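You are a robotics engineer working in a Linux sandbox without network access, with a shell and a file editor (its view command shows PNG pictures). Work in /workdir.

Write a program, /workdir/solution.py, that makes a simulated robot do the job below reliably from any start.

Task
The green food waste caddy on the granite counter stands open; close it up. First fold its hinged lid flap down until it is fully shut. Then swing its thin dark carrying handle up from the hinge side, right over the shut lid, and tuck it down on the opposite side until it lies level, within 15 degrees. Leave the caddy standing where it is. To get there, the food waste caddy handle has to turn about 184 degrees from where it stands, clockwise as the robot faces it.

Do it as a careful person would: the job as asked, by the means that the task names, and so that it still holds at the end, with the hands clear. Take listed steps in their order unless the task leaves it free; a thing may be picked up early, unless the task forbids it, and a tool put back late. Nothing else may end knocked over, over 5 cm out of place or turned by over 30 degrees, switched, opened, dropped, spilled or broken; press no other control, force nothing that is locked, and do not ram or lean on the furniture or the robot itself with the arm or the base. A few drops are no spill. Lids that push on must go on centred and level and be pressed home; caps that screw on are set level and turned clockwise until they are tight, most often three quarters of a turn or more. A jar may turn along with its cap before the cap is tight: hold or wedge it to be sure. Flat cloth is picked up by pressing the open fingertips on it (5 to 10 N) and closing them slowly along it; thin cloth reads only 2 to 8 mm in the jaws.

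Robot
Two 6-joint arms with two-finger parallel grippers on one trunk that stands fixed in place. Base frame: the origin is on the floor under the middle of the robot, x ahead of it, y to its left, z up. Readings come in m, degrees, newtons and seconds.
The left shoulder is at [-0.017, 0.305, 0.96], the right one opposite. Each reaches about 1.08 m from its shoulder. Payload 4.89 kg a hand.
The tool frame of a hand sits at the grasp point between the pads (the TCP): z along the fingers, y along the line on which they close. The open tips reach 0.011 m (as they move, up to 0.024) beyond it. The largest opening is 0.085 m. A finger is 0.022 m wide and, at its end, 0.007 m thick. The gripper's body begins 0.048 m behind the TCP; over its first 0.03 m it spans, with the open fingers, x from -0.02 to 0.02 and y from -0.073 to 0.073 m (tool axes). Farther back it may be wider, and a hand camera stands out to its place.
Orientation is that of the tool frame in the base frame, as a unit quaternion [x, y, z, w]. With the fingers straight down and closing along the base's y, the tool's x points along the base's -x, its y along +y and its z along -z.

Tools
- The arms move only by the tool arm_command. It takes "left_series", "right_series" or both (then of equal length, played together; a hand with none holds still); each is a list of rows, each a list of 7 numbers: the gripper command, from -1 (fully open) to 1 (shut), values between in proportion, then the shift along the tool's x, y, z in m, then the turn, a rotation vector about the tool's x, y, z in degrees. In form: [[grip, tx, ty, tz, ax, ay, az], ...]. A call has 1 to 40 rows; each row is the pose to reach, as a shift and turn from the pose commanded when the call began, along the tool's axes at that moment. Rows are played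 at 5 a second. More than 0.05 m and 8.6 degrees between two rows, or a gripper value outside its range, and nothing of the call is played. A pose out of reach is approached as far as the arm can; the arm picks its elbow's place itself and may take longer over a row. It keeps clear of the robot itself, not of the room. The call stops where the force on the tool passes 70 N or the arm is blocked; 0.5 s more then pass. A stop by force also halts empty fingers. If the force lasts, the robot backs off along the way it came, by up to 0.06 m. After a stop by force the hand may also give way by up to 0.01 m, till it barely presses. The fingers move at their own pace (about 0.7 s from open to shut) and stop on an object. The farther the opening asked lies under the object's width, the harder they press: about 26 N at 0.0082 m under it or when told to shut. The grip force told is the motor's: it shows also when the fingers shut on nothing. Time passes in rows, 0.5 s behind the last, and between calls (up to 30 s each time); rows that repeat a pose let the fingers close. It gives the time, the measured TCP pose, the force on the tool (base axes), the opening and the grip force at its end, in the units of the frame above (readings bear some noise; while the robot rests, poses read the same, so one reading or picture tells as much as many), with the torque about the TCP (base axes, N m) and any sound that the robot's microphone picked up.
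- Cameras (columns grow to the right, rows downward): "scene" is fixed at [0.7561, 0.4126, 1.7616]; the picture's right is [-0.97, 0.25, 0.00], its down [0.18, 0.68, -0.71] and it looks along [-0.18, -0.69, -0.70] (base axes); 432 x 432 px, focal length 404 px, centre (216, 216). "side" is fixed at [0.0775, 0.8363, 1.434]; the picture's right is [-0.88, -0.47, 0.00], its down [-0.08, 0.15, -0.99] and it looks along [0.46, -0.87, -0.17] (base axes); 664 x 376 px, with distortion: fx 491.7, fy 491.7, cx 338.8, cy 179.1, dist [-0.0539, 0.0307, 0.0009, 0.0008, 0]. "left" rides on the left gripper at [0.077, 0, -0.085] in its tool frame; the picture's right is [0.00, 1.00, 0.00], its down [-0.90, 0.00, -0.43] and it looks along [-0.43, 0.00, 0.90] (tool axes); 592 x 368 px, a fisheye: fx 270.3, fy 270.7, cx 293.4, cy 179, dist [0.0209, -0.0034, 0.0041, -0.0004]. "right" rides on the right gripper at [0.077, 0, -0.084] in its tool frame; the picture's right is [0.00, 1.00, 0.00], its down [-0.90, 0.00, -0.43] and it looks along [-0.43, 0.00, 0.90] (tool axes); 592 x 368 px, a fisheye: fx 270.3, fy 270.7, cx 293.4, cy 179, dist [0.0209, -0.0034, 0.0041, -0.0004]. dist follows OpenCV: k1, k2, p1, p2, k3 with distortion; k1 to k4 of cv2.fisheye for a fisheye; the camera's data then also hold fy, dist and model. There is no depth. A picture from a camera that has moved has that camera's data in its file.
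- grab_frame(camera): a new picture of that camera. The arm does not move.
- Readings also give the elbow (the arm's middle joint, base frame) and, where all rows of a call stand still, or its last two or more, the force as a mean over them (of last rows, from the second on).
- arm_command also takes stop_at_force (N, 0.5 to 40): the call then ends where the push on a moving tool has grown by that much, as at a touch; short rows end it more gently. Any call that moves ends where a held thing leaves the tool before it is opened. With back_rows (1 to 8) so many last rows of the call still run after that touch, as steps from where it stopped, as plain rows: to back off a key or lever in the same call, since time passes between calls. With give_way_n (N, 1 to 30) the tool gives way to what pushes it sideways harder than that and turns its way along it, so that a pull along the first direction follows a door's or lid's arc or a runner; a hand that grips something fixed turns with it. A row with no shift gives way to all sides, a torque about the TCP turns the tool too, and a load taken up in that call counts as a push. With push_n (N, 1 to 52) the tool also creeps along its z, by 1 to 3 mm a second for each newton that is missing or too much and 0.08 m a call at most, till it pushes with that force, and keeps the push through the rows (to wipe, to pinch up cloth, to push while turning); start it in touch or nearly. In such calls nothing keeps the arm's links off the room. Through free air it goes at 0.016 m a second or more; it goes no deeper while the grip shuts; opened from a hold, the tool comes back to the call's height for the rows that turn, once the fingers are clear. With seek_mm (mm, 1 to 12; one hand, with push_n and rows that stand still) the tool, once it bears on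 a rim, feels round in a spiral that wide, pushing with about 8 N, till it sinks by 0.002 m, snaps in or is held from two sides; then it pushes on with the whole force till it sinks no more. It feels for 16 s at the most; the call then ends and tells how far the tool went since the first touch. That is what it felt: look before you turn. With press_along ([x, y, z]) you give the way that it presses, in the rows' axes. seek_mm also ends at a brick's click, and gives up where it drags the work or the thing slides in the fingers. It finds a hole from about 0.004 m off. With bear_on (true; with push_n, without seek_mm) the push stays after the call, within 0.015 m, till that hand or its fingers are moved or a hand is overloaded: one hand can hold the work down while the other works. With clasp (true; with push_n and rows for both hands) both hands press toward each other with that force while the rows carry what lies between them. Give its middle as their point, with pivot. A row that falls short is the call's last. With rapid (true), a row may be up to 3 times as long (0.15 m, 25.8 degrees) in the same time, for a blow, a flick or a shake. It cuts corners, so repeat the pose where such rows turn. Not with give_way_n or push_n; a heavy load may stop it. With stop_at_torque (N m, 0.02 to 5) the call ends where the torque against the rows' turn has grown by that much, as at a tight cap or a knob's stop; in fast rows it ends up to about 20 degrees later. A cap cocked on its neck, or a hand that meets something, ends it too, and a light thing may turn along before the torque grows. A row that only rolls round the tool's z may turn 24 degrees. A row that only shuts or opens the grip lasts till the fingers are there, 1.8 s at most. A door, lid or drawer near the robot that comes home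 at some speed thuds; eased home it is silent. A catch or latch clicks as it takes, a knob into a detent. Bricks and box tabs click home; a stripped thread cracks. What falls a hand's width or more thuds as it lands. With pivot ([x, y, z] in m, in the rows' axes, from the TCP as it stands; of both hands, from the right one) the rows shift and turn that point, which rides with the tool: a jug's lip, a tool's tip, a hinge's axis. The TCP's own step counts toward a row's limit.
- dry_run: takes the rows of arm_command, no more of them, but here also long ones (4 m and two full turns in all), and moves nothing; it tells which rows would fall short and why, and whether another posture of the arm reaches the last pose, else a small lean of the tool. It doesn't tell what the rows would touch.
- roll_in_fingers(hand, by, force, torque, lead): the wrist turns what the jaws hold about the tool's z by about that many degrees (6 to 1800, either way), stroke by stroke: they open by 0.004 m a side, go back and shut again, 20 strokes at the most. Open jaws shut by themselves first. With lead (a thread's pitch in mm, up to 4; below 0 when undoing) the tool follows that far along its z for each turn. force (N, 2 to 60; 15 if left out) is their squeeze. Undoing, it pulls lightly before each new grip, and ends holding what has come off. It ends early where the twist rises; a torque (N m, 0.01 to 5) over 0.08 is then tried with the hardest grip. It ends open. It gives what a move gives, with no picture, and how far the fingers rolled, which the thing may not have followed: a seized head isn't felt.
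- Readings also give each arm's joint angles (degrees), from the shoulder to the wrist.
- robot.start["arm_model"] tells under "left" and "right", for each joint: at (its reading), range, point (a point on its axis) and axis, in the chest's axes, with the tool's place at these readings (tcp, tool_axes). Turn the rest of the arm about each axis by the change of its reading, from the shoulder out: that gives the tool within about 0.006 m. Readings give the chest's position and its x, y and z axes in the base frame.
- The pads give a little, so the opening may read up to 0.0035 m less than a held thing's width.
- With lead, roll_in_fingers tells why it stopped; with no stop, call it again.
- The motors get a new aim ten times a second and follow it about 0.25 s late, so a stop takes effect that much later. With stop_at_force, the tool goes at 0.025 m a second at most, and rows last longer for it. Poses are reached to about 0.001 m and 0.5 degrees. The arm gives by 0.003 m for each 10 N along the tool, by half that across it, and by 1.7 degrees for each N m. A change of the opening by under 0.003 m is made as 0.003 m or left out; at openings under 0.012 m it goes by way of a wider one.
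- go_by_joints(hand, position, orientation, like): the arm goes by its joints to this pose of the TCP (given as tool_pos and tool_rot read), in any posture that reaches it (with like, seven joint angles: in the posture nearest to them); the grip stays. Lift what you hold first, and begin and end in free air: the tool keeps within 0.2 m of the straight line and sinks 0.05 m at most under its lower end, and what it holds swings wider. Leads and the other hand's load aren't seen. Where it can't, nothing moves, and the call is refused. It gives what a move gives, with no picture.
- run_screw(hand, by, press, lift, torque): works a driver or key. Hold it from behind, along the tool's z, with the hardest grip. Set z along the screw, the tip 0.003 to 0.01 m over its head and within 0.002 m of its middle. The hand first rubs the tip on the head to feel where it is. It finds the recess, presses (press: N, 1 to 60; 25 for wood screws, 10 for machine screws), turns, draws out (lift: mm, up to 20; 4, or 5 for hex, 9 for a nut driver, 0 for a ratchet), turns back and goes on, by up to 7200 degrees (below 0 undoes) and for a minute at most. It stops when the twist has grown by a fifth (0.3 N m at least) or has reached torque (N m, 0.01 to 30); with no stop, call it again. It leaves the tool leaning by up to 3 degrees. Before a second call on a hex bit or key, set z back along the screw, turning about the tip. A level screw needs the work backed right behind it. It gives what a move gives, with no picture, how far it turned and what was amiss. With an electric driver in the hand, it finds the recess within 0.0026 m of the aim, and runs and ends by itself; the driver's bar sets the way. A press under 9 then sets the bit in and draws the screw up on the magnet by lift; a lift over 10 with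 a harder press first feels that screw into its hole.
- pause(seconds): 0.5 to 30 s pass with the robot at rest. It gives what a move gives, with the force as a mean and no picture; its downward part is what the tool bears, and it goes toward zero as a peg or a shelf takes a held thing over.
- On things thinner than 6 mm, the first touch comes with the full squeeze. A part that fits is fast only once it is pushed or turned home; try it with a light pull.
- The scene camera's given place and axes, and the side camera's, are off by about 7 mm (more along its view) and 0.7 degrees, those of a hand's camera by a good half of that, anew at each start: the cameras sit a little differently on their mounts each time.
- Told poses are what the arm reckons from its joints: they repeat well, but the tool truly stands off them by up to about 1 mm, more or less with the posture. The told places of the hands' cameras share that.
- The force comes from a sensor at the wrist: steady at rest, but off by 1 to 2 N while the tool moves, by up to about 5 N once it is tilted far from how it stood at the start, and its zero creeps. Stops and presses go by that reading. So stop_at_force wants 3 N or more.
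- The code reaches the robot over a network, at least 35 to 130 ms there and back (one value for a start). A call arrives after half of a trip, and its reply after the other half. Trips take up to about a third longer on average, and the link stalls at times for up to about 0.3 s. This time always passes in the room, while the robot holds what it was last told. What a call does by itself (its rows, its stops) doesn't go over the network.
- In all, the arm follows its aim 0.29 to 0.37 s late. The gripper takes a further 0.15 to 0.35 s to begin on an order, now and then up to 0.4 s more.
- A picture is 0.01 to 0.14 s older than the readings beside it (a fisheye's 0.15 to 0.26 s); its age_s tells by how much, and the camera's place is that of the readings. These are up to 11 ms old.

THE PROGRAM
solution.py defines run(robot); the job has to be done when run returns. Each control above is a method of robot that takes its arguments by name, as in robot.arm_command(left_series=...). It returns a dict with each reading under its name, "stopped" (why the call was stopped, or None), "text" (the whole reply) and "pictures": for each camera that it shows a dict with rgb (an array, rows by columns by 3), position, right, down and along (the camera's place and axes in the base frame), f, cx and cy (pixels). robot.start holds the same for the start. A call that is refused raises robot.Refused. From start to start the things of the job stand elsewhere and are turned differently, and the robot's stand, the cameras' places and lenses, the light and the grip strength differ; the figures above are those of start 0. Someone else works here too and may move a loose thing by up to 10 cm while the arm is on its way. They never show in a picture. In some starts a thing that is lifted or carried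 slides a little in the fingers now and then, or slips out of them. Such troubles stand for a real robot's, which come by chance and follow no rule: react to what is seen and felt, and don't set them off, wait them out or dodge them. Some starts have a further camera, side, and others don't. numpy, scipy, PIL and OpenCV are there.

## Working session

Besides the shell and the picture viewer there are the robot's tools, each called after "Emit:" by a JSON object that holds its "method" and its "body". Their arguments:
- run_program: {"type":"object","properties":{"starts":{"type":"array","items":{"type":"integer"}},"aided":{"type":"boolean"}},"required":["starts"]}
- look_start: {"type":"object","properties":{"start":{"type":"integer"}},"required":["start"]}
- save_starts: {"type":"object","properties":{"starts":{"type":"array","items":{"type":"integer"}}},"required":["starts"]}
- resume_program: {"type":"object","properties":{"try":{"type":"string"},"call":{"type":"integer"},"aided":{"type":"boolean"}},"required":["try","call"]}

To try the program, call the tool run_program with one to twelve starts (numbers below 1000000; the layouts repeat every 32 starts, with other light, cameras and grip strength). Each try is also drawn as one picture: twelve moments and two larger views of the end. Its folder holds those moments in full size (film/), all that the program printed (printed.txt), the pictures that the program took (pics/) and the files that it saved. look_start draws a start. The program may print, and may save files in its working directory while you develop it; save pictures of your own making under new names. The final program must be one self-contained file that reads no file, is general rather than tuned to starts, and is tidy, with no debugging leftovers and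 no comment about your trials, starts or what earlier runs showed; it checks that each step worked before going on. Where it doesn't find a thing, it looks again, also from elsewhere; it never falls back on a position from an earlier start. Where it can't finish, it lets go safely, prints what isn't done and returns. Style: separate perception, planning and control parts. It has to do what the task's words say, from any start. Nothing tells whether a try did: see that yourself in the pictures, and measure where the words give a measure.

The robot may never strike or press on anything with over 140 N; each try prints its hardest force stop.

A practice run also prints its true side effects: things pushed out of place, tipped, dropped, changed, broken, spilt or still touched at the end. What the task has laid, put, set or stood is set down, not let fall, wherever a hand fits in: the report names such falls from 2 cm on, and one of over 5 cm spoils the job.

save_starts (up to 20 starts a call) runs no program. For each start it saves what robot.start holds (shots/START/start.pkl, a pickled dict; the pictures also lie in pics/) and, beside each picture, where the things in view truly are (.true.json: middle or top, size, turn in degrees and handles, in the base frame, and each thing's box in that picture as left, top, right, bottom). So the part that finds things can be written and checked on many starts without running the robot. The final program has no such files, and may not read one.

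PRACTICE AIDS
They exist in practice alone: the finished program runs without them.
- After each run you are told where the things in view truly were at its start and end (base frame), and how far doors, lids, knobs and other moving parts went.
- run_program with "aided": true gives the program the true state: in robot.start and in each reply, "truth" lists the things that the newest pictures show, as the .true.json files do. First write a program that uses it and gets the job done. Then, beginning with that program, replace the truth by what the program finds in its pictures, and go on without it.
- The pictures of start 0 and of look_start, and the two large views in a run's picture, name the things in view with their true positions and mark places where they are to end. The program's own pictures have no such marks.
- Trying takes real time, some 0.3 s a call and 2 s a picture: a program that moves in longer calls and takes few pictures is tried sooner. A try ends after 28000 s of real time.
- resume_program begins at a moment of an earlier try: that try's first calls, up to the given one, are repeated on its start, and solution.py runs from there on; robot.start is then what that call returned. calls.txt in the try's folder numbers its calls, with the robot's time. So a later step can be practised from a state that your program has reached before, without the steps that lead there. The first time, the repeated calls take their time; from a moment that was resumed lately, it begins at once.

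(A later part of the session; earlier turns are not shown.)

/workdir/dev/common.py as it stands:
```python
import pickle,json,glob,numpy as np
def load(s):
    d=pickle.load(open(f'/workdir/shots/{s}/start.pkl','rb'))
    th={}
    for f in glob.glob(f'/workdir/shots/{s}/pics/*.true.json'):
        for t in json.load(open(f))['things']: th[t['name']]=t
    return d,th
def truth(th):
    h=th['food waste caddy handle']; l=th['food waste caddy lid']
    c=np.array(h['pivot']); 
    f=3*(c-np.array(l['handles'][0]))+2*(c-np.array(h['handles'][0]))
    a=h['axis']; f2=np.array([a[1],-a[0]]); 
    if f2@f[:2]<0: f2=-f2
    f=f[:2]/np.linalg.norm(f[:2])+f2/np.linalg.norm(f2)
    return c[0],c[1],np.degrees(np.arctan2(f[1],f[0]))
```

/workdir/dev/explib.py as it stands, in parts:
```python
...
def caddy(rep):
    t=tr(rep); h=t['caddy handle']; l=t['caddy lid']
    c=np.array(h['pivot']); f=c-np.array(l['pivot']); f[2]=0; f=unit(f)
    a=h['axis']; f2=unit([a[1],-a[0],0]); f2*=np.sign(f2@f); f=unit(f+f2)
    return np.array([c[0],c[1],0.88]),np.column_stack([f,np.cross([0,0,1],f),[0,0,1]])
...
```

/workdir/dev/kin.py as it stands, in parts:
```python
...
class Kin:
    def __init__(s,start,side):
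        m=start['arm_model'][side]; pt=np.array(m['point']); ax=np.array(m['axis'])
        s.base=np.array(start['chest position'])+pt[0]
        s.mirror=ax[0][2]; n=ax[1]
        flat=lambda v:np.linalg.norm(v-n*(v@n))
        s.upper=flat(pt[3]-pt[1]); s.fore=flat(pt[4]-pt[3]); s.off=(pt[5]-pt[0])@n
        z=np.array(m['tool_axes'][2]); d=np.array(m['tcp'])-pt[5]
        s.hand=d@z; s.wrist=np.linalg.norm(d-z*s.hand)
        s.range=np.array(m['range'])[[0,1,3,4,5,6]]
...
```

View /tmp/m.png

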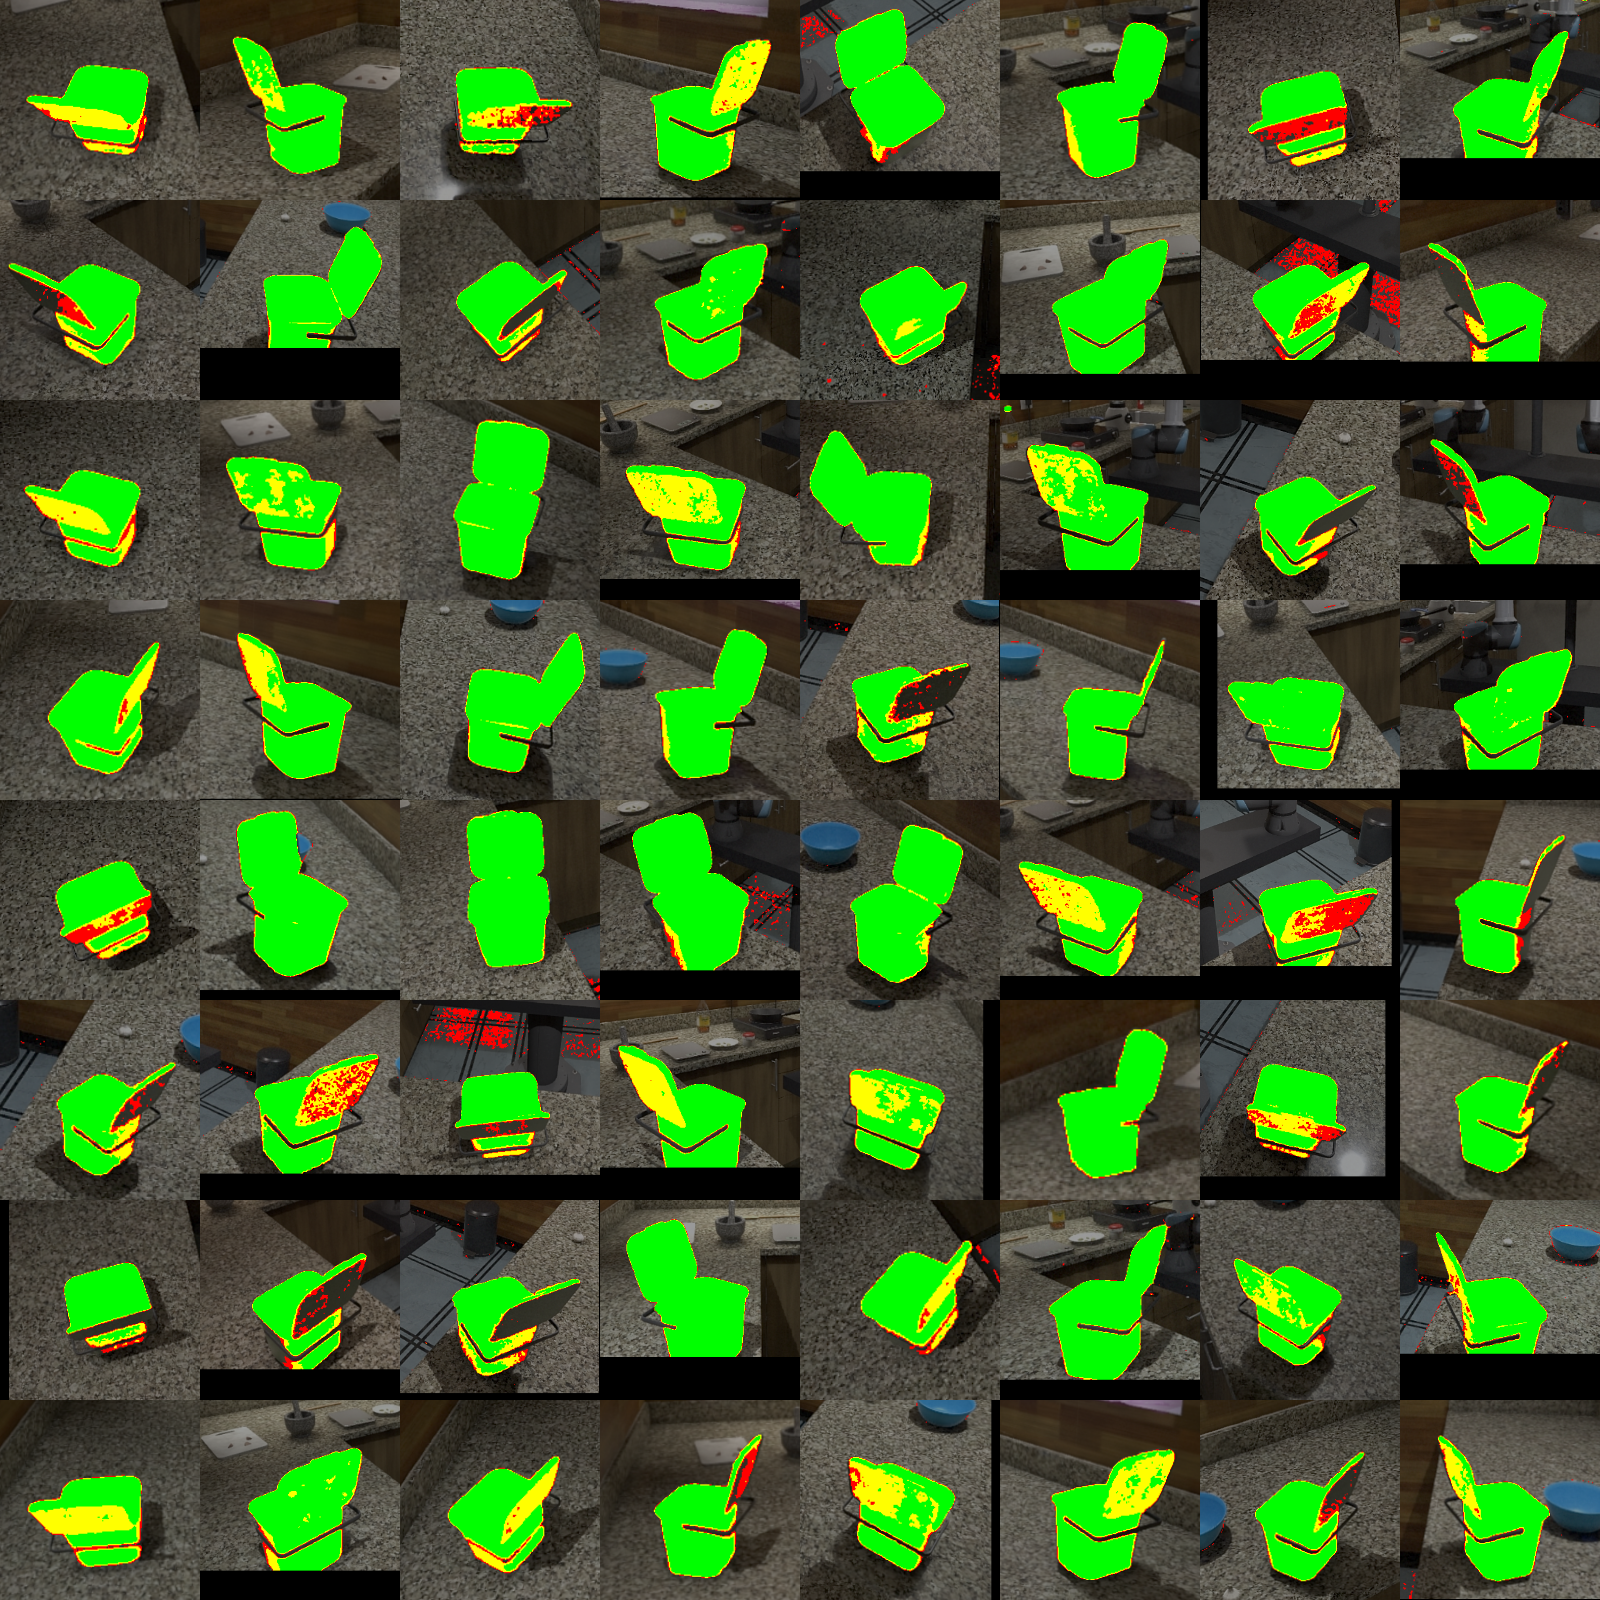

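```bash
mkdir -p /workdir/dev/src; cd /workdir/dev/src; cat > 1_model.py <<'E'
"""Close a food waste caddy: fold its lid shut, then swing its handle over to the front.

Lid and handle are both flaps on level, parallel axes. Each is taken loosely between
the half-open fingers and led along its arc, so that the light caddy is never gripped.
Lengths are in metres, angles in degrees.
"""
import itertools
from dataclasses import dataclass, replace

import cv2
import numpy as np
from scipy.ndimage import map_coordinates
from scipy.optimize import least_squares
from scipy.spatial.transform import Rotation

# ======================================================================================
# Models: the caddy and the arms
# ======================================================================================

UP = np.array([0.0, 0.0, 1.0])
SIDES = ("left", "right")
COUNTER = 0.88

# The caddy's frame lies under its middle: x away from the hinge, y along it, z up.
# Rounded rectangles are given as half depth, half width and corner radius.
FOOT = (0.059, 0.069, 0.022)
NECK = (0.070, 0.080, 0.024)
RIM = (0.074, 0.084, 0.027)
LID_PLATE = (0.075, 0.085, 0.027)
NECK_HEIGHT, RIM_HEIGHT = 0.143, 0.150
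LID_MIDDLE = 0.076
HANDLE_LENGTH, HANDLE_HALF_SPAN, HANDLE_HALF_GAUGE = 0.101, 0.088, 0.002


def unit(v):
    v = np.asarray(v, float)
    return v / np.maximum(np.linalg.norm(v, axis=-1, keepdims=True), 1e-12)


def dot(a, b):
    return np.sum(a * b, axis=-1, keepdims=True)


def sin_cos(degrees):
    radians = np.radians(np.asarray(degrees, float))[..., None]
    return np.sin(radians), np.cos(radians)


def tool_axes(z, y):
    """Tool frames with the fingers along z, closing as nearly along y as they can."""
    z, y = np.broadcast_arrays(z, y)
    y = unit(y - z * dot(y, z))
    return np.stack([np.cross(y, z), y, z], axis=-1)


@dataclass(frozen=True)
class Flap:
    """A part that turns about the caddy's y. At 0 it points to the front, at 90 up."""
    name: str
    hinge: tuple       # a point on the axis
    offset: float      # of its middle plane from the axis
    thickness: float
    opened: float
    closed: float
    tips_over: float   # below this angle its weight carries it on
    lead_to: float     # the fingers lead it down to here where they can
    overlap: float     # how far the fingertips reach over its edge
    openings: tuple    # finger openings that suit it
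    holds: tuple       # discs (out from the axis, along it, radius) whose rims can be held

    def directions(self, angle):
        """The flap's outward direction and its normal at these angles."""
        s, c = sin_cos(angle)
        return c * [1, 0, 0] + s * UP, c * UP - s * [1, 0, 0]

    def to_caddy(self, points, angle):
        out, normal = self.directions(angle)
        points = np.asarray(points, float)
        return (self.hinge + points[..., :1] * out + points[..., 1:2] * [0, 1, 0]
                + (points[..., 2:] + self.offset) * normal)

    def from_caddy(self, points, angle):
        s, c = (v[..., 0] for v in sin_cos(angle))
        x, z = points[..., 0] - self.hinge[0], points[..., 2] - self.hinge[2]
        return c * x + s * z, points[..., 1], c * z - s * x - self.offset


LID = Flap("lid", hinge=(-0.076, 0.0, 0.152), offset=0.004, thickness=0.009,
           opened=108.0, closed=0.0, tips_over=70.0, lead_to=12.0, overlap=0.017,
           openings=(0.04, 0.06, 0.08),
           holds=((0.124, 0.058, 0.027), (0.124, -0.058, 0.027), (0.124, 0.0, 0.027),
                  (0.085, 0.073, 0.012), (0.085, -0.073, 0.012)))
HANDLE = Flap("handle", hinge=(0.0, 0.0, 0.128), offset=0.0, thickness=0.012,
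              opened=184.0, closed=-4.0, tips_over=55.0, lead_to=-2.0, overlap=0.015,
              openings=(0.034, 0.046, 0.06),
              holds=((0.099, 0.085, 0.004), (0.099, -0.085, 0.004)))


def slab_distance(x, y, z, outline, half_thickness):
    """Signed distance to a plate with a rounded rectangular outline."""
    half_x, half_y, radius = outline
    qx, qy = np.abs(x) - half_x + radius, np.abs(y) - half_y + radius
    flat = np.hypot(np.maximum(qx, 0), np.maximum(qy, 0)) + np.minimum(np.maximum(qx, qy), 0) - radius
    tall = np.abs(z) - half_thickness
    return np.hypot(np.maximum(flat, 0), np.maximum(tall, 0)) + np.minimum(np.maximum(flat, tall), 0)


def body_distance(points):
    x, y, z = np.moveaxis(points, -1, 0)
    share = np.clip(z / NECK_HEIGHT, 0, 1)
    wall = [low + (high - low) * share for low, high in zip(FOOT, NECK)]
    rim_half = (RIM_HEIGHT - NECK_HEIGHT) / 2
    return np.minimum(slab_distance(x, y, z - NECK_HEIGHT / 2, wall, NECK_HEIGHT / 2),
                      slab_distance(x, y, z - NECK_HEIGHT - rim_half, RIM, rim_half))


def flap_distance(flap, points, angle):
    out, y, across = flap.from_caddy(points, angle)
    if flap is LID:
        return slab_distance(out - LID_MIDDLE, y, across, LID_PLATE, flap.thickness / 2)
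    beside, beyond = np.abs(y) - HANDLE_HALF_SPAN, out - HANDLE_LENGTH
    strap = np.hypot(beside, np.maximum(np.maximum(beyond, -out), 0))
    bar = np.hypot(beyond, np.maximum(beside, 0))
    return np.hypot(np.maximum(np.minimum(strap, bar) - HANDLE_HALF_GAUGE, 0),
                    np.maximum(np.abs(across) - flap.thickness / 2, 0))


@dataclass(frozen=True)
class Caddy:
    """Where the caddy stands, and the angles of its two flaps."""
    x: float
    y: float
    yaw: float
    lid: float = LID.opened
    handle: float = HANDLE.opened

    @property
    def origin(self):
        return np.array([self.x, self.y, COUNTER])

    @property
    def axes(self):
        s, c = np.sin(np.radians(self.yaw)), np.cos(np.radians(self.yaw))
        return np.array([[c, -s, 0.0], [s, c, 0.0], [0.0, 0.0, 1.0]])

    @property
    def middle(self):
        return self.to_base([-0.03 * np.sin(np.radians(self.lid)), 0.0, 0.11 + 0.0004 * self.lid])

    def angle(self, flap):
        return getattr(self, flap.name)

    def to_base(self, points):
        return np.asarray(points, float) @ self.axes.T + self.origin

    def from_base(self, points):
        return (points - self.origin) @ self.axes

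    def distance(self, points, without=None):
        """From base-frame points to the caddy's surface, one flap left out if so asked."""
        local = self.from_base(points)
        return np.minimum.reduce([body_distance(local)] + [
            flap_distance(flap, local, self.angle(flap)) for flap in (LID, HANDLE) if flap is not without])

    def shift_from(self, other):
        """How far the caddy's corners lie from where they are in the other estimate."""
        corners = [[RIM[0] * a, RIM[1] * b, 0] for a in (-1, 1) for b in (-1, 1)]
        return np.linalg.norm(self.to_base(corners) - other.to_base(corners), axis=1).max()


FULL_OPENING = 0.085
HAND_CAMERA = np.array([0.077, 0.0, -0.085])


def fingertip(opening):
    """How far the fingertips reach beyond the TCP; they advance as the linkage shuts."""
    return np.sqrt(0.0575 ** 2 - (opening / 2 - 0.0057) ** 2) - 0.033


def hand_spheres(opening):
    """The gripper as rows of x, y, z and radius in the tool frame; the camera comes last."""
    gap, tip = opening / 2, fingertip(opening)
    finger = [(x, gap + 0.0035, tip - back, 0.0035)
              for x in (-0.008, 0.0, 0.008) for back in (0.003, 0.011, 0.019, 0.028)]
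    finger += [(x, gap + 0.008, tip - back, 0.0065) for x in (-0.005, 0.005) for back in (0.015, 0.031)]
    finger += [(x, gap + out, tip - back, 0.009)
               for x in (-0.009, 0.009) for out, back in ((0.008, 0.046), (0.025, 0.051))]
    finger += [(0.0, gap / 2 + 0.042, tip - 0.072, 0.017), (0.0, 0.057, tip - 0.094, 0.017),
               (0.0, gap / 2 + 0.01, tip / 2 - 0.064, 0.017)]
    fingers = [(x, sign * y, z, r) for sign in (-1, 1) for x, y, z, r in finger]
    body = [(0.0, 0.0, -0.082, 0.028)] + [(0.0, 0.0, -back, 0.044) for back in (0.115, 0.155, 0.195)]
    fittings = [(-0.05, 0.0, -0.105, 0.028), (0.053, 0.0, -0.115, 0.013), (0.081, 0.0, -0.098, 0.023)]
    return np.array(fingers + body + fittings)


class Kinematics:
    """One six-joint arm in closed form, with the elbow up and the wrist as it starts."""

    def __init__(self, start, side):
        model = start["arm_model"][side]
        points, axes = np.array(model["point"]), np.array(model["axis"])
        across, along = axes[1], np.array(model["tool_axes"][2])
        upper, fore, hand = points[3] - points[1], points[4] - points[3], model["tcp"] - points[5]
        self.side = side
        self.base = np.array(start["chest position"]) + points[0]
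        self.mirror = np.sign(axes[0][2])
        self.upper = np.linalg.norm(np.cross(upper, across))
        self.fore = np.linalg.norm(np.cross(fore, across))
        self.sideways = (points[5] - points[0]) @ across
        self.wrist = np.linalg.norm(np.cross(hand, along))
        self.hand = hand @ along
        self.limits = np.delete(np.array(model["range"]), 2, axis=0)
        self.limits[4] = (20.0, 160.0)  # away from the wrist's singular postures

    def inverse(self, position, axes):
        """Joint angles for tool poses, and how much of the arm's length is to spare."""
        z = axes[..., 2]
        centre = position - self.hand * z - self.base
        spread = np.hypot(centre[..., 0], centre[..., 1])
        swing = np.arctan2(centre[..., 1], centre[..., 0]) - np.arcsin(np.clip(self.sideways / spread, -1, 1))
        out = np.stack([np.cos(swing), np.sin(swing), np.zeros_like(swing)], axis=-1)
        across = np.cross(UP, out)
        link = unit(np.cross(z, across))
        end = centre - self.wrist * link
        ahead, above = dot(end, out)[..., 0], end[..., 2]
        span = np.hypot(ahead, above)
        elbow = np.arccos(np.clip((span ** 2 - self.upper ** 2 - self.fore ** 2)
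                                  / (2 * self.upper * self.fore), -1, 1))
        lean = np.arctan2(ahead, above) - np.arctan2(self.fore * np.sin(elbow),
                                                     self.upper + self.fore * np.cos(elbow))
        pitch = np.arctan2(link[..., 2], dot(link, out)[..., 0])
        bend = np.arcsin(np.clip(dot(z, across)[..., 0], -1, 1))
        roll = np.arctan2(dot(link, axes[..., 1]), -dot(link, axes[..., 0]))[..., 0]
        joints = [self.mirror * swing, lean, elbow, lean + elbow + pitch,
                  np.pi / 2 - self.mirror * bend, self.mirror * roll]
        return np.degrees(np.stack(joints, axis=-1)), self.upper + self.fore - span

    def forward(self, joints):
        """The tool's position and axes, and the arm's links as spheres (x, y, z, radius)."""
        swing, lean, elbow, wrist, bend, roll = np.moveaxis(np.asarray(joints, float), -1, 0)
        s, c = sin_cos(self.mirror * swing)
        out, across = c * [1, 0, 0] + s * [0, 1, 0], c * [0, 1, 0] - s * [1, 0, 0]

        def leaning(angle):
            s, c = sin_cos(angle)
            return s * out + c * UP

        offset = self.sideways * across
        knee = self.base + self.upper * leaning(lean)
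        end = knee + self.fore * leaning(lean + elbow)
        link = leaning(90 + lean + elbow - wrist)
        centre = end + offset + self.wrist * link
        s, c = sin_cos(self.mirror * (90 - bend))
        z = c * leaning(180 + lean + elbow - wrist) + s * across
        s, c = sin_cos(self.mirror * roll)
        x = -c * link - s * np.cross(z, link)
        links = [(self.base + offset + share * (knee - self.base), 0.07) for share in (0.25, 0.5, 0.75, 1.0)]
        links += [(knee + share * (end - knee), 0.06) for share in (0.0, 0.2, 0.4, 0.6, 0.8)]
        links += [(end, 0.055), (end + offset / 2, 0.05), (end + offset, 0.06), (centre, 0.06)]
        spheres = np.stack([np.concatenate([p, np.full_like(p[..., :1], r)], axis=-1) for p, r in links], axis=-2)
        return centre + self.hand * z, np.stack([x, np.cross(z, x), z], axis=-1), spheres

    def spheres(self, joints, opening):
        """The links and then the gripper as spheres in the base frame: centres and radii."""
        position, axes, links = self.forward(joints)
        hand = hand_spheres(opening)
        centres = position[..., None, :] + hand[:, :3] @ np.swapaxes(axes, -1, -2)
        radii = np.concatenate([links.reshape(-1, *links.shape[-2:])[0, :, 3], hand[:, 3]])
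        return np.concatenate([links[..., :3], centres], axis=-2), radii

    def joint_margin(self, joints):
        return np.minimum(joints - self.limits[:, 0], self.limits[:, 1] - joints).min(axis=-1)


E
cat > 3_plan.py <<'E'
# ======================================================================================
# Planning
# ======================================================================================

PARKED = np.array([-35.0, -15.0, 75.0, 60.0, 90.0, 0.0])  # out to the arm's own side, hand high
STANDOFF = 0.055
LINKS = 13  # spheres of an arm that come before those of its gripper


def pointing_grid(step=8.0, widest=76.0):
    """Downward finger directions on a grid, and for each the indices of its neighbours."""
    count = int(widest // step)
    cells = np.array([cell for cell in itertools.product(range(-count, count + 1), repeat=2)
                      if np.hypot(*cell) * step <= widest])
    s, c = sin_cos(np.linalg.norm(cells, axis=1) * step)
    directions = np.hstack([s * unit(cells), -c])
    index = {tuple(cell): i for i, cell in enumerate(cells)}
    neighbours = [[index.get((a + da, b + db), i) for da in (-1, 0, 1) for db in (-1, 0, 1)]
                  for i, (a, b) in enumerate(cells)]
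    return directions, np.array(neighbours)


POINTINGS, NEIGHBOURS = pointing_grid()


def shortfall(value, least, ample):
    """A cost that is nil from ample on, grows to 1 at least, and is infinite under it."""
    return np.where(value < least, np.inf, np.clip((ample - value) / (ample - least), 0, None) ** 2)


@dataclass(frozen=True)
class Sweep:
    """A way to lead a flap: where it is held, and where the fingers point at each angle."""
    side: str
    flap: Flap
    hold: tuple
    opening: float
    flip: int
    angles: np.ndarray
    pointings: np.ndarray
    cost: float = np.inf

    def slant(self, caddy):
        """Sine of the angle between the fingers and the flap's plane."""
        return dot(self.pointings @ caddy.axes, self.flap.directions(self.angles)[1])

    def poses(self, caddy):
        """Tool poses that have the flap's edge midway between the fingers."""
        z, normal = self.pointings @ caddy.axes, self.flap.directions(self.angles)[1]
        sine = np.clip(self.slant(caddy), -0.99, 0.99)
        inward = unit(z - sine * normal)
        edge = self.flap.to_caddy([*self.hold[:2], 0.0], self.angles) - self.hold[2] * inward
        tips = (edge + inward * (self.flap.overlap + self.opening / 2 * np.abs(sine))
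                + normal * self.flap.overlap / 2 * sine / np.sqrt(1 - sine ** 2))
        return caddy.to_base(tips - fingertip(self.opening) * z), caddy.axes @ tool_axes(z, self.flip * normal)


@dataclass(frozen=True)
class Stance:
    """A single posture of one arm."""
    side: str
    joints: np.ndarray
    cost: float


class Planner:
    """Finds postures and paths for one arm, the other being parked."""

    def __init__(self, arm, other):
        self.arm = arm
        centres, radii = other.spheres(PARKED, FULL_OPENING)
        bulky = radii > 0.015
        self.parked = centres[bulky], radii[bulky]

    def reach(self, position, axes):
        """Joint angles for tool poses, and the cost of being near the arm's limits."""
        joints, spare = self.arm.inverse(position, axes)
        return joints, 2 * shortfall(spare, 0.004, 0.035) + shortfall(self.arm.joint_margin(joints), 4.0, 15.0)

    def room_cost(self, centres, radii):
        """The cost of coming near the counter and what lies on it, or near the robot itself."""
        def gap(a, radii_a, b, radii_b):
            apart = np.linalg.norm(a[..., :, None, :] - b[..., None, :, :], axis=-1)
            return (apart - radii_a[:, None] - radii_b).min(axis=(-1, -2))

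        height = (centres[..., 2] - radii).min(axis=-1) - COUNTER
        outer, fittings, forearm = [6, 9, 11, 12, LINKS, -5, -1], [-3, -1], slice(6, 11)
        to_other = gap(centres[..., outer, :], radii[outer], *self.parked)
        to_itself = gap(centres[..., fittings, :], radii[fittings], centres[..., forearm, :], radii[forearm])
        return 2 * shortfall(height, 0.04, 0.10) + shortfall(to_other, 0.04, 0.10) + shortfall(to_itself, 0.01, 0.04)

    def posture_cost(self, caddy, position, axes, opening, least, ample):
        """Joint angles and cost of tool poses that are to stay clear of the whole caddy."""
        joints, cost = self.reach(position, axes)
        fit = np.isfinite(cost)
        if fit.any():
            centres, radii = self.arm.spheres(joints[fit], opening)
            clearance = (caddy.distance(centres) - radii).min(axis=-1)
            cost[fit] += self.room_cost(centres, radii) + 2 * shortfall(clearance, least, ample)
        return joints, cost

    def sweep_costs(self, caddy, sweep):
        """For each pose of a sweep: its joints, and the costs of passing, entering and leaving there."""
        flap, (position, axes) = sweep.flap, sweep.poses(caddy)
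        angles = np.broadcast_to(sweep.angles, position.shape[:-1])
        slant = np.abs(sweep.slant(caddy))[..., 0]
        joints, passing = self.reach(position, axes)
        passing += shortfall(-slant, -0.85, -0.3) + 5 * sweep.opening
        entering, leaving = np.full((2, *passing.shape), np.inf)
        fit = np.isfinite(passing)
        if not fit.any():
            return joints, passing, entering, leaving

        centres, radii = self.arm.spheres(joints[fit], sweep.opening)
        clearance = (caddy.distance(centres, without=flap) - radii).min(axis=-1)
        play = (flap_distance(flap, caddy.from_base(centres), angles[fit][:, None]) - radii).min(axis=-1)
        passing[fit] += (self.room_cost(centres, radii) + 4 * shortfall(clearance, 0.003, 0.014)
                         + 2 * shortfall(play, 0.0015, 0.006))

        withdrawn = centres - STANDOFF * axes[fit][:, None, :, 2]
        outside = (self.reach(position[fit] - STANDOFF * axes[fit][..., 2], axes[fit])[1]
                   + shortfall((caddy.distance(withdrawn, without=flap) - radii).min(axis=-1), 0.01, 0.025))
        entering[fit] = outside + 8 * shortfall(play, 0.003, 0.009)

        ends = np.isfinite(passing[fit]) & (angles[fit] <= flap.tips_over)
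        local, last = caddy.from_base(withdrawn[ends]), angles[fit][ends][:, None]
        fall = np.min([(flap_distance(flap, local, last + share * (flap.closed - last)) - radii).min(axis=-1)
                       for share in np.linspace(0, 1, 6)], axis=0)
        free_fall = np.full(len(ends), np.inf)
        free_fall[ends] = shortfall(fall, 0.004, 0.015) + 0.25 * (last[:, 0] - flap.lead_to)
        leaving[fit] = outside + free_fall
        return joints, passing, entering, leaving

    def cheapest_pointings(self, caddy, grid):
        """Picks from a sweep over all pointings the cheapest smooth sequence of them."""
        joints, passing, entering, leaving = self.sweep_costs(caddy, grid)
        totals, parents = [entering[0] + passing[0]], []
        for k in range(1, len(passing)):
            turn = np.abs(joints[k][:, None] - joints[k - 1][NEIGHBOURS]).max(axis=-1)
            swivel = NEIGHBOURS != np.arange(len(NEIGHBOURS))[:, None]
            options = totals[-1][NEIGHBOURS] + np.where(turn > 25, np.inf, 0.3 * (turn / 15) ** 2 + 0.1 * swivel)
            parents.append(NEIGHBOURS[np.arange(len(options)), options.argmin(axis=1)])
            totals.append(options.min(axis=1) + passing[k])
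        finished = np.array(totals) + leaving
        finished[0] = np.inf
        last, choice = np.unravel_index(finished.argmin(), finished.shape)
        path = [choice]
        for step in reversed(parents[:last]):
            path.insert(0, step[path[0]])
        return replace(grid, angles=grid.angles[:last + 1, 0], pointings=POINTINGS[path], cost=finished.min())

    def sweeps(self, caddy, flap):
        """The ways in which this arm can lead the flap on from where it stands."""
        start = caddy.angle(flap)
        angles = np.linspace(start, flap.lead_to, max(2, int(np.ceil((start - flap.lead_to) / 8)) + 1))
        found = [self.cheapest_pointings(caddy, Sweep(self.arm.side, flap, *way, angles[:, None], POINTINGS[None]))
                 for way in itertools.product(flap.holds, flap.openings, (1, -1))]
        return [sweep for sweep in found if np.isfinite(sweep.cost)]

    def still_fits(self, caddy, sweep):
        _, passing, entering, leaving = self.sweep_costs(caddy, sweep)
        return np.isfinite(entering[0] + passing.sum() + leaving[-1])

    def presses(self, caddy):
        """Postures with the shut fingertips just over the lid's front, inside the caddy's footprint."""
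        spots = caddy.to_base([[0.045, y, RIM_HEIGHT + LID.thickness + 0.002] for y in (0.0, -0.025, 0.025)])
        s, c = sin_cos(np.arange(0, 360, 30))
        level = unit(np.cross(POINTINGS + [1e-3, 0, 0], UP))[:, None]
        axes = tool_axes(POINTINGS[:, None], c * level + s * np.cross(POINTINGS[:, None], level)).reshape(-1, 3, 3)
        hand = hand_spheres(0.0)
        depth = (hand[:, 3] - axes[:, 2] @ hand[:, :3].T)
        on_tips = hand[depth.argmax(axis=1), 2] > fingertip(0.0) - 0.005
        found = []
        for aside, spot in zip((0.0, 0.3, 0.3), spots):
            tips = spot - fingertip(0.0) * axes[..., 2]
            touching = np.c_[tips[:, :2], spot[2] + depth.max(axis=1)]
            joints, cost = self.posture_cost(caddy, touching + PRESS_HEIGHT * UP, axes, 0.0, 0.01, 0.02)
            cost += self.reach(touching, axes)[1] + aside + 4 * (1 + axes[:, 2, 2]) + 2 * np.abs(axes[:, 2, 1])
            centres, radii = self.arm.spheres(self.arm.inverse(touching, axes)[0], 0.0)
            bulky = radii > 0.008
            spare = (replace(caddy, lid=LID.closed).distance(centres[:, bulky]) - radii[bulky]).min(axis=-1)
            cost += np.where(on_tips, shortfall(spare, 0.008, 0.02), np.inf) + np.abs(joints[:, 5]) / 500
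            found.append(Stance(self.arm.side, joints[cost.argmin()], cost.min()))
        return [stance for stance in found if np.isfinite(stance.cost)]

    def viewpoints(self, caddy):
        """Postures that have the whole caddy in the hand camera's picture, over the fingers."""
        gaze = unit([-0.25, 0.0, 0.97])
        sights = POINTINGS[(POINTINGS[:, 2] > -0.9) & (POINTINGS[:, 2] < -0.4)]
        s, c = sin_cos(np.arange(0, 360, 30))
        level = unit(np.cross(sights, UP))[:, None]
        axes = tool_axes(sights[:, None], c * level + s * np.cross(sights[:, None], level)).reshape(-1, 3, 3)
        axes = axes @ tool_axes(gaze, np.array([0.0, 1.0, 0.0])).T
        position = caddy.middle - axes @ (HAND_CAMERA + VIEW_DISTANCE * gaze)
        joints, cost = self.posture_cost(caddy, position, axes, FULL_OPENING, 0.10, 0.15)
        fit = np.isfinite(cost)
        return joints[fit], cost[fit], axes[fit] @ gaze

    def route(self, caddy, start, goal, opening):
        """Joint angles along a path from start to goal that keeps well away from the caddy."""
        def detours(joints):
            position, axes, _ = self.arm.forward(joints)
            inward = unit((self.arm.base - position) * [1, 1, 0])
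            shifts = [up * UP - back * axes[:, 2] + home * inward
                      for back in (0.0, 0.08) for up in (0.0, 0.08, 0.18) for home in (0.0, 0.15)]
            options, cost = self.reach(position + shifts[1:], np.broadcast_to(axes, (len(shifts) - 1, 3, 3)))
            return np.vstack([joints, options[np.isfinite(cost)]])

        def leg_cost(a, b, floor):
            path = a[..., None, :] + np.linspace(0, 1, 16)[:, None] * (b - a)[..., None, :]
            centres, radii = self.arm.spheres(path, opening)
            clearance = (caddy.distance(centres) - radii).min(axis=-1)
            travel = np.linalg.norm(np.diff(centres[..., LINKS, :], axis=-2), axis=-1).sum(axis=-1)
            risk = 6 * shortfall(clearance, floor, 0.12) + np.minimum(self.room_cost(centres, radii), 50)
            return (travel + 0.02) * (1 + risk.mean(axis=-1))

        def floor_at(joints):
            centres, radii = self.arm.spheres(joints, opening)
            return min((caddy.distance(centres) - radii).min() - 0.003, 0.02)

        first, second = detours(start), detours(goal)
        cost = (leg_cost(start, first, floor_at(start))[:, None] + leg_cost(second, goal, floor_at(goal))
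                + leg_cost(first[:, None], second[None], 0.02))
        if not np.isfinite(cost.min()):
            return None
        i, j = np.unravel_index(cost.argmin(), cost.shape)
        corners = [start, first[i], second[j], goal]
        return np.vstack([np.linspace(a, b, int(np.abs(b - a).max()) + 2)[1:] for a, b in zip(corners, corners[1:])])


PRESS_HEIGHT = 0.035
VIEW_DISTANCE = 0.40

E
cd ..; cat > plantest.py <<'E'
import sys,time
exec(open('src/1_model.py').read()+open('src/3_plan.py').read())
from common import load,truth
for s in (map(int,sys.argv[1:]) if sys.argv[1:] else range(32)):
    d,th=load(s); c=Caddy(*truth(th)); K={n:Kinematics(d,n) for n in SIDES}
    P={'left':Planner(K['left'],K['right']),'right':Planner(K['right'],K['left'])}
    q=np.delete(d['left_joint angles'],2); assert np.abs(K['left'].forward(q)[0]-d['left_tool_pos']).max()<.002
    t=time.time(); out=f'{s:2d} {c.x:.2f} {c.y:5.2f} {c.yaw:5.0f}'
    for flap,cc in((LID,c),(HANDLE,replace(c,lid=0))):
        out+=' | '
        for n in SIDES:
            L=P[n].sweeps(cc,flap)
            if L:
                b=min(L,key=lambda s:s.cost); out+=f'{n[0]} {b.cost:5.1f} h{flap.holds.index(b.hold)} g{b.opening*1000:.0f} e{b.angles[-1]:3.0f}  '
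            else: out+=f'{n[0]}   ---              '
    out+=' | '+' '.join(f'{min([x.cost for x in P[n].presses(replace(c,lid=3))]+[99]):.1f}' for n in SIDES)+' | '+' '.join(str(len(P[n].viewpoints(c)[0])) for n in SIDES)
    print(out,f'{time.time()-t:.1f}s',flush=True)
E
python3 plantest.py
```

```text
 0 0.83 -0.18  -113 | l   5.5 h1 g40 e 20  r   5.1 h1 g40 e 20   | l  11.3 h1 g46 e -2  r  11.2 h1 g46 e -2   | 1.3 0.1 | 529 699 3.8s
 1 0.91 -0.07    89 | l   6.2 h0 g40 e 20  r   5.3 h0 g40 e 20   | l  14.3 h0 g46 e -2  r  10.5 h0 g46 e -2   | 1.0 0.8 | 500 602 2.8s
 2 0.76 -0.04    -7 | l   6.0 h0 g40 e 20  r   5.3 h1 g40 e 20   | l  17.7 h0 g46 e 21  r  16.5 h1 g60 e 14   | 0.3 0.2 | 709 764 4.5s
 3 0.86  0.02   -77 | l   5.8 h1 g40 e 20  r   5.1 h1 g40 e 20   | l  12.1 h1 g46 e -2  r   9.8 h1 g46 e -2   | 0.6 0.5 | 646 591 3.3s
 4 0.91 -0.20  -164 | l  23.6 h4 g40 e 28  r  15.0 h1 g80 e 20   | l  29.1 h1 g46 e -2  r  45.5 h0 g60 e -2   | 1.9 0.2 | 400 611 2.7s
 5 0.75 -0.01   -84 | l   5.4 h1 g40 e 20  r   5.0 h1 g40 e 20   | l  10.8 h1 g46 e -2  r   9.7 h1 g46 e -2   | 0.2 0.1 | 733 705 4.7s
 6 0.79 -0.23   -50 | l  16.4 h4 g60 e 44  r   5.0 h1 g40 e 20   | l   ---              r  10.0 h1 g46 e -2   | 1.9 0.0 | 546 787 3.9s
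 7 0.63  0.20  -106 | l   5.0 h1 g40 e 20  r   5.9 h1 g40 e 20   | l   9.4 h1 g46 e -2  r  19.9 h1 g60 e -2   | 0.0 0.1 | 960 594 5.9s
 8 0.97  0.03  -125 | l   5.6 h1 g40 e 20  r   ---               | l  11.9 h1 g46 e -2  r   ---               | 1.3 1.1 | 499 449 2.2s
 9 0.87 -0.14  -154 | l   6.3 h1 g40 e 20  r  11.4 h1 g80 e 20   | l  14.4 h1 g46 e -2  r   ---               | 1.1 0.1 | 489 623 3.4s
10 0.83 -0.13   178 | l  10.1 h1 g40 e 20  r   5.9 h0 g40 e 20   | l  21.8 h1 g46 e 14  r  17.4 h0 g46 e 14   | 0.5 0.1 | 529 660 4.0s
11 0.72  0.14   146 | l   5.5 h0 g40 e 20  r   5.1 h0 g40 e 20   | l  17.0 h1 g60 e -2  r   9.7 h0 g46 e -2   | 0.0 0.3 | 782 638 5.3s
12 0.98 -0.12   -18 | l  22.5 h3 g60 e 68  r   7.7 h1 g40 e 20   | l   ---              r  23.7 h1 g46 e -2   | 99.0 1.6 | 434 561 2.0s
13 0.81 -0.03   171 | l   7.8 h1 g40 e 20  r   5.3 h0 g40 e 20   | l  19.8 h1 g60 e 14  r  14.4 h0 g46 e 14   | 0.2 0.1 | 600 648 4.1s
14 0.81 -0.12   134 | l  23.0 h3 g80 e 36  r   5.1 h0 g40 e 20   | l   ---              r   9.4 h0 g46 e -2   | 0.3 0.1 | 557 711 4.6s
15 0.72 -0.09  -128 | l   5.0 h1 g40 e 20  r   5.2 h1 g40 e 20   | l   9.6 h1 g46 e -2  r  18.7 h1 g60 e -2   | 0.2 0.0 | 691 770 5.9s
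16 0.94  0.09   -63 | l   7.1 h1 g40 e 20  r   6.1 h1 g40 e 20   | l  18.5 h1 g46 e -2  r  13.4 h1 g46 e -2   | 1.2 1.7 | 588 467 2.5s
17 0.70  0.04    75 | l   5.0 h0 g40 e 20  r   5.3 h0 g40 e 20   | l   9.3 h0 g46 e -2  r  14.5 h0 g46 e -2   | 0.0 0.2 | 767 760 4.9s
18 0.82  0.02  -164 | l   5.2 h1 g40 e 20  r   9.3 h0 g60 e 20   | l  13.4 h1 g46 e -2  r  21.9 h0 g60 e -2   | 0.2 0.2 | 632 602 4.1s
19 0.63  0.01   161 | l   5.5 h1 g40 e 20  r   5.1 h0 g40 e 20   | l  13.2 h1 g46 e -2  r  11.6 h0 g46 e -2   | 0.0 0.0 | 789 796 5.9s
20 0.80  0.08   155 | l   8.9 h0 g60 e 20  r   5.1 h0 g40 e 20   | l  20.5 h1 g60 e -2  r  10.5 h0 g46 e -2   | 0.1 0.3 | 681 605 4.1s
21 0.78 -0.07  -166 | l   5.2 h1 g40 e 20  r   6.3 h0 g40 e 20   | l  12.5 h1 g46 e -2  r  17.2 h0 g60 e -2   | 0.2 0.0 | 624 694 4.2s
22 0.90 -0.08    63 | l   5.2 h0 g40 e 20  r   6.7 h0 g40 e 20   | l  10.8 h0 g46 e -2  r  16.6 h0 g46 e -2   | 1.1 0.8 | 520 637 2.8s
23 0.72 -0.34   103 | l   ---              r   5.0 h0 g40 e 20   | l   ---              r   9.5 h0 g46 e -2   | 1.0 0.0 | 427 877 4.2s
24 0.87  0.07   -83 | l   5.3 h1 g40 e 20  r   5.3 h1 g40 e 20   | l  10.2 h1 g46 e -2  r  11.5 h1 g46 e -2   | 0.5 0.7 | 651 538 3.1s
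25 0.70  0.03   151 | l   7.1 h1 g60 e 20  r   5.1 h0 g40 e 20   | l  15.9 h1 g46 e -2  r   9.8 h0 g46 e -2   | 0.0 0.0 | 746 719 5.4s
26 0.77  0.07   -61 | l   5.4 h1 g40 e 20  r   5.0 h1 g40 e 20   | l  16.0 h1 g46 e -2  r   9.4 h1 g46 e -2   | 0.2 0.3 | 761 650 4.5s
27 0.76 -0.05    31 | l   5.0 h0 g40 e 20  r   8.0 h0 g40 e 20   | l   9.7 h0 g46 e -2  r  20.6 h1 g60 e -2   | 0.3 0.2 | 685 765 4.3s
28 0.94  0.02   -80 | l   6.3 h1 g40 e 20  r   5.6 h1 g40 e 20   | l  14.7 h1 g46 e -2  r  12.4 h1 g46 e -2   | 1.4 1.1 | 544 500 2.3s
29 0.98 -0.09   -21 | l  21.6 h3 g60 e 68  r   7.2 h1 g40 e 20   | l   ---              r  21.1 h1 g46 e -2   | 99.0 1.6 | 467 553 1.8s
30 1.01 -0.02    79 | l   7.8 h0 g40 e 20  r   8.6 h0 g40 e 20   | l  17.6 h0 g46 e -2  r  22.0 h0 g46 e -2   | 2.0 3.0 | 425 477 1.6s
31 0.76  0.38    25 | l   5.3 h0 g40 e 20  r  18.4 h4 g40 e 60   | l  14.3 h0 g46 e 21  r   ---               | 0.0 99.0 | 865 422 3.4s
```

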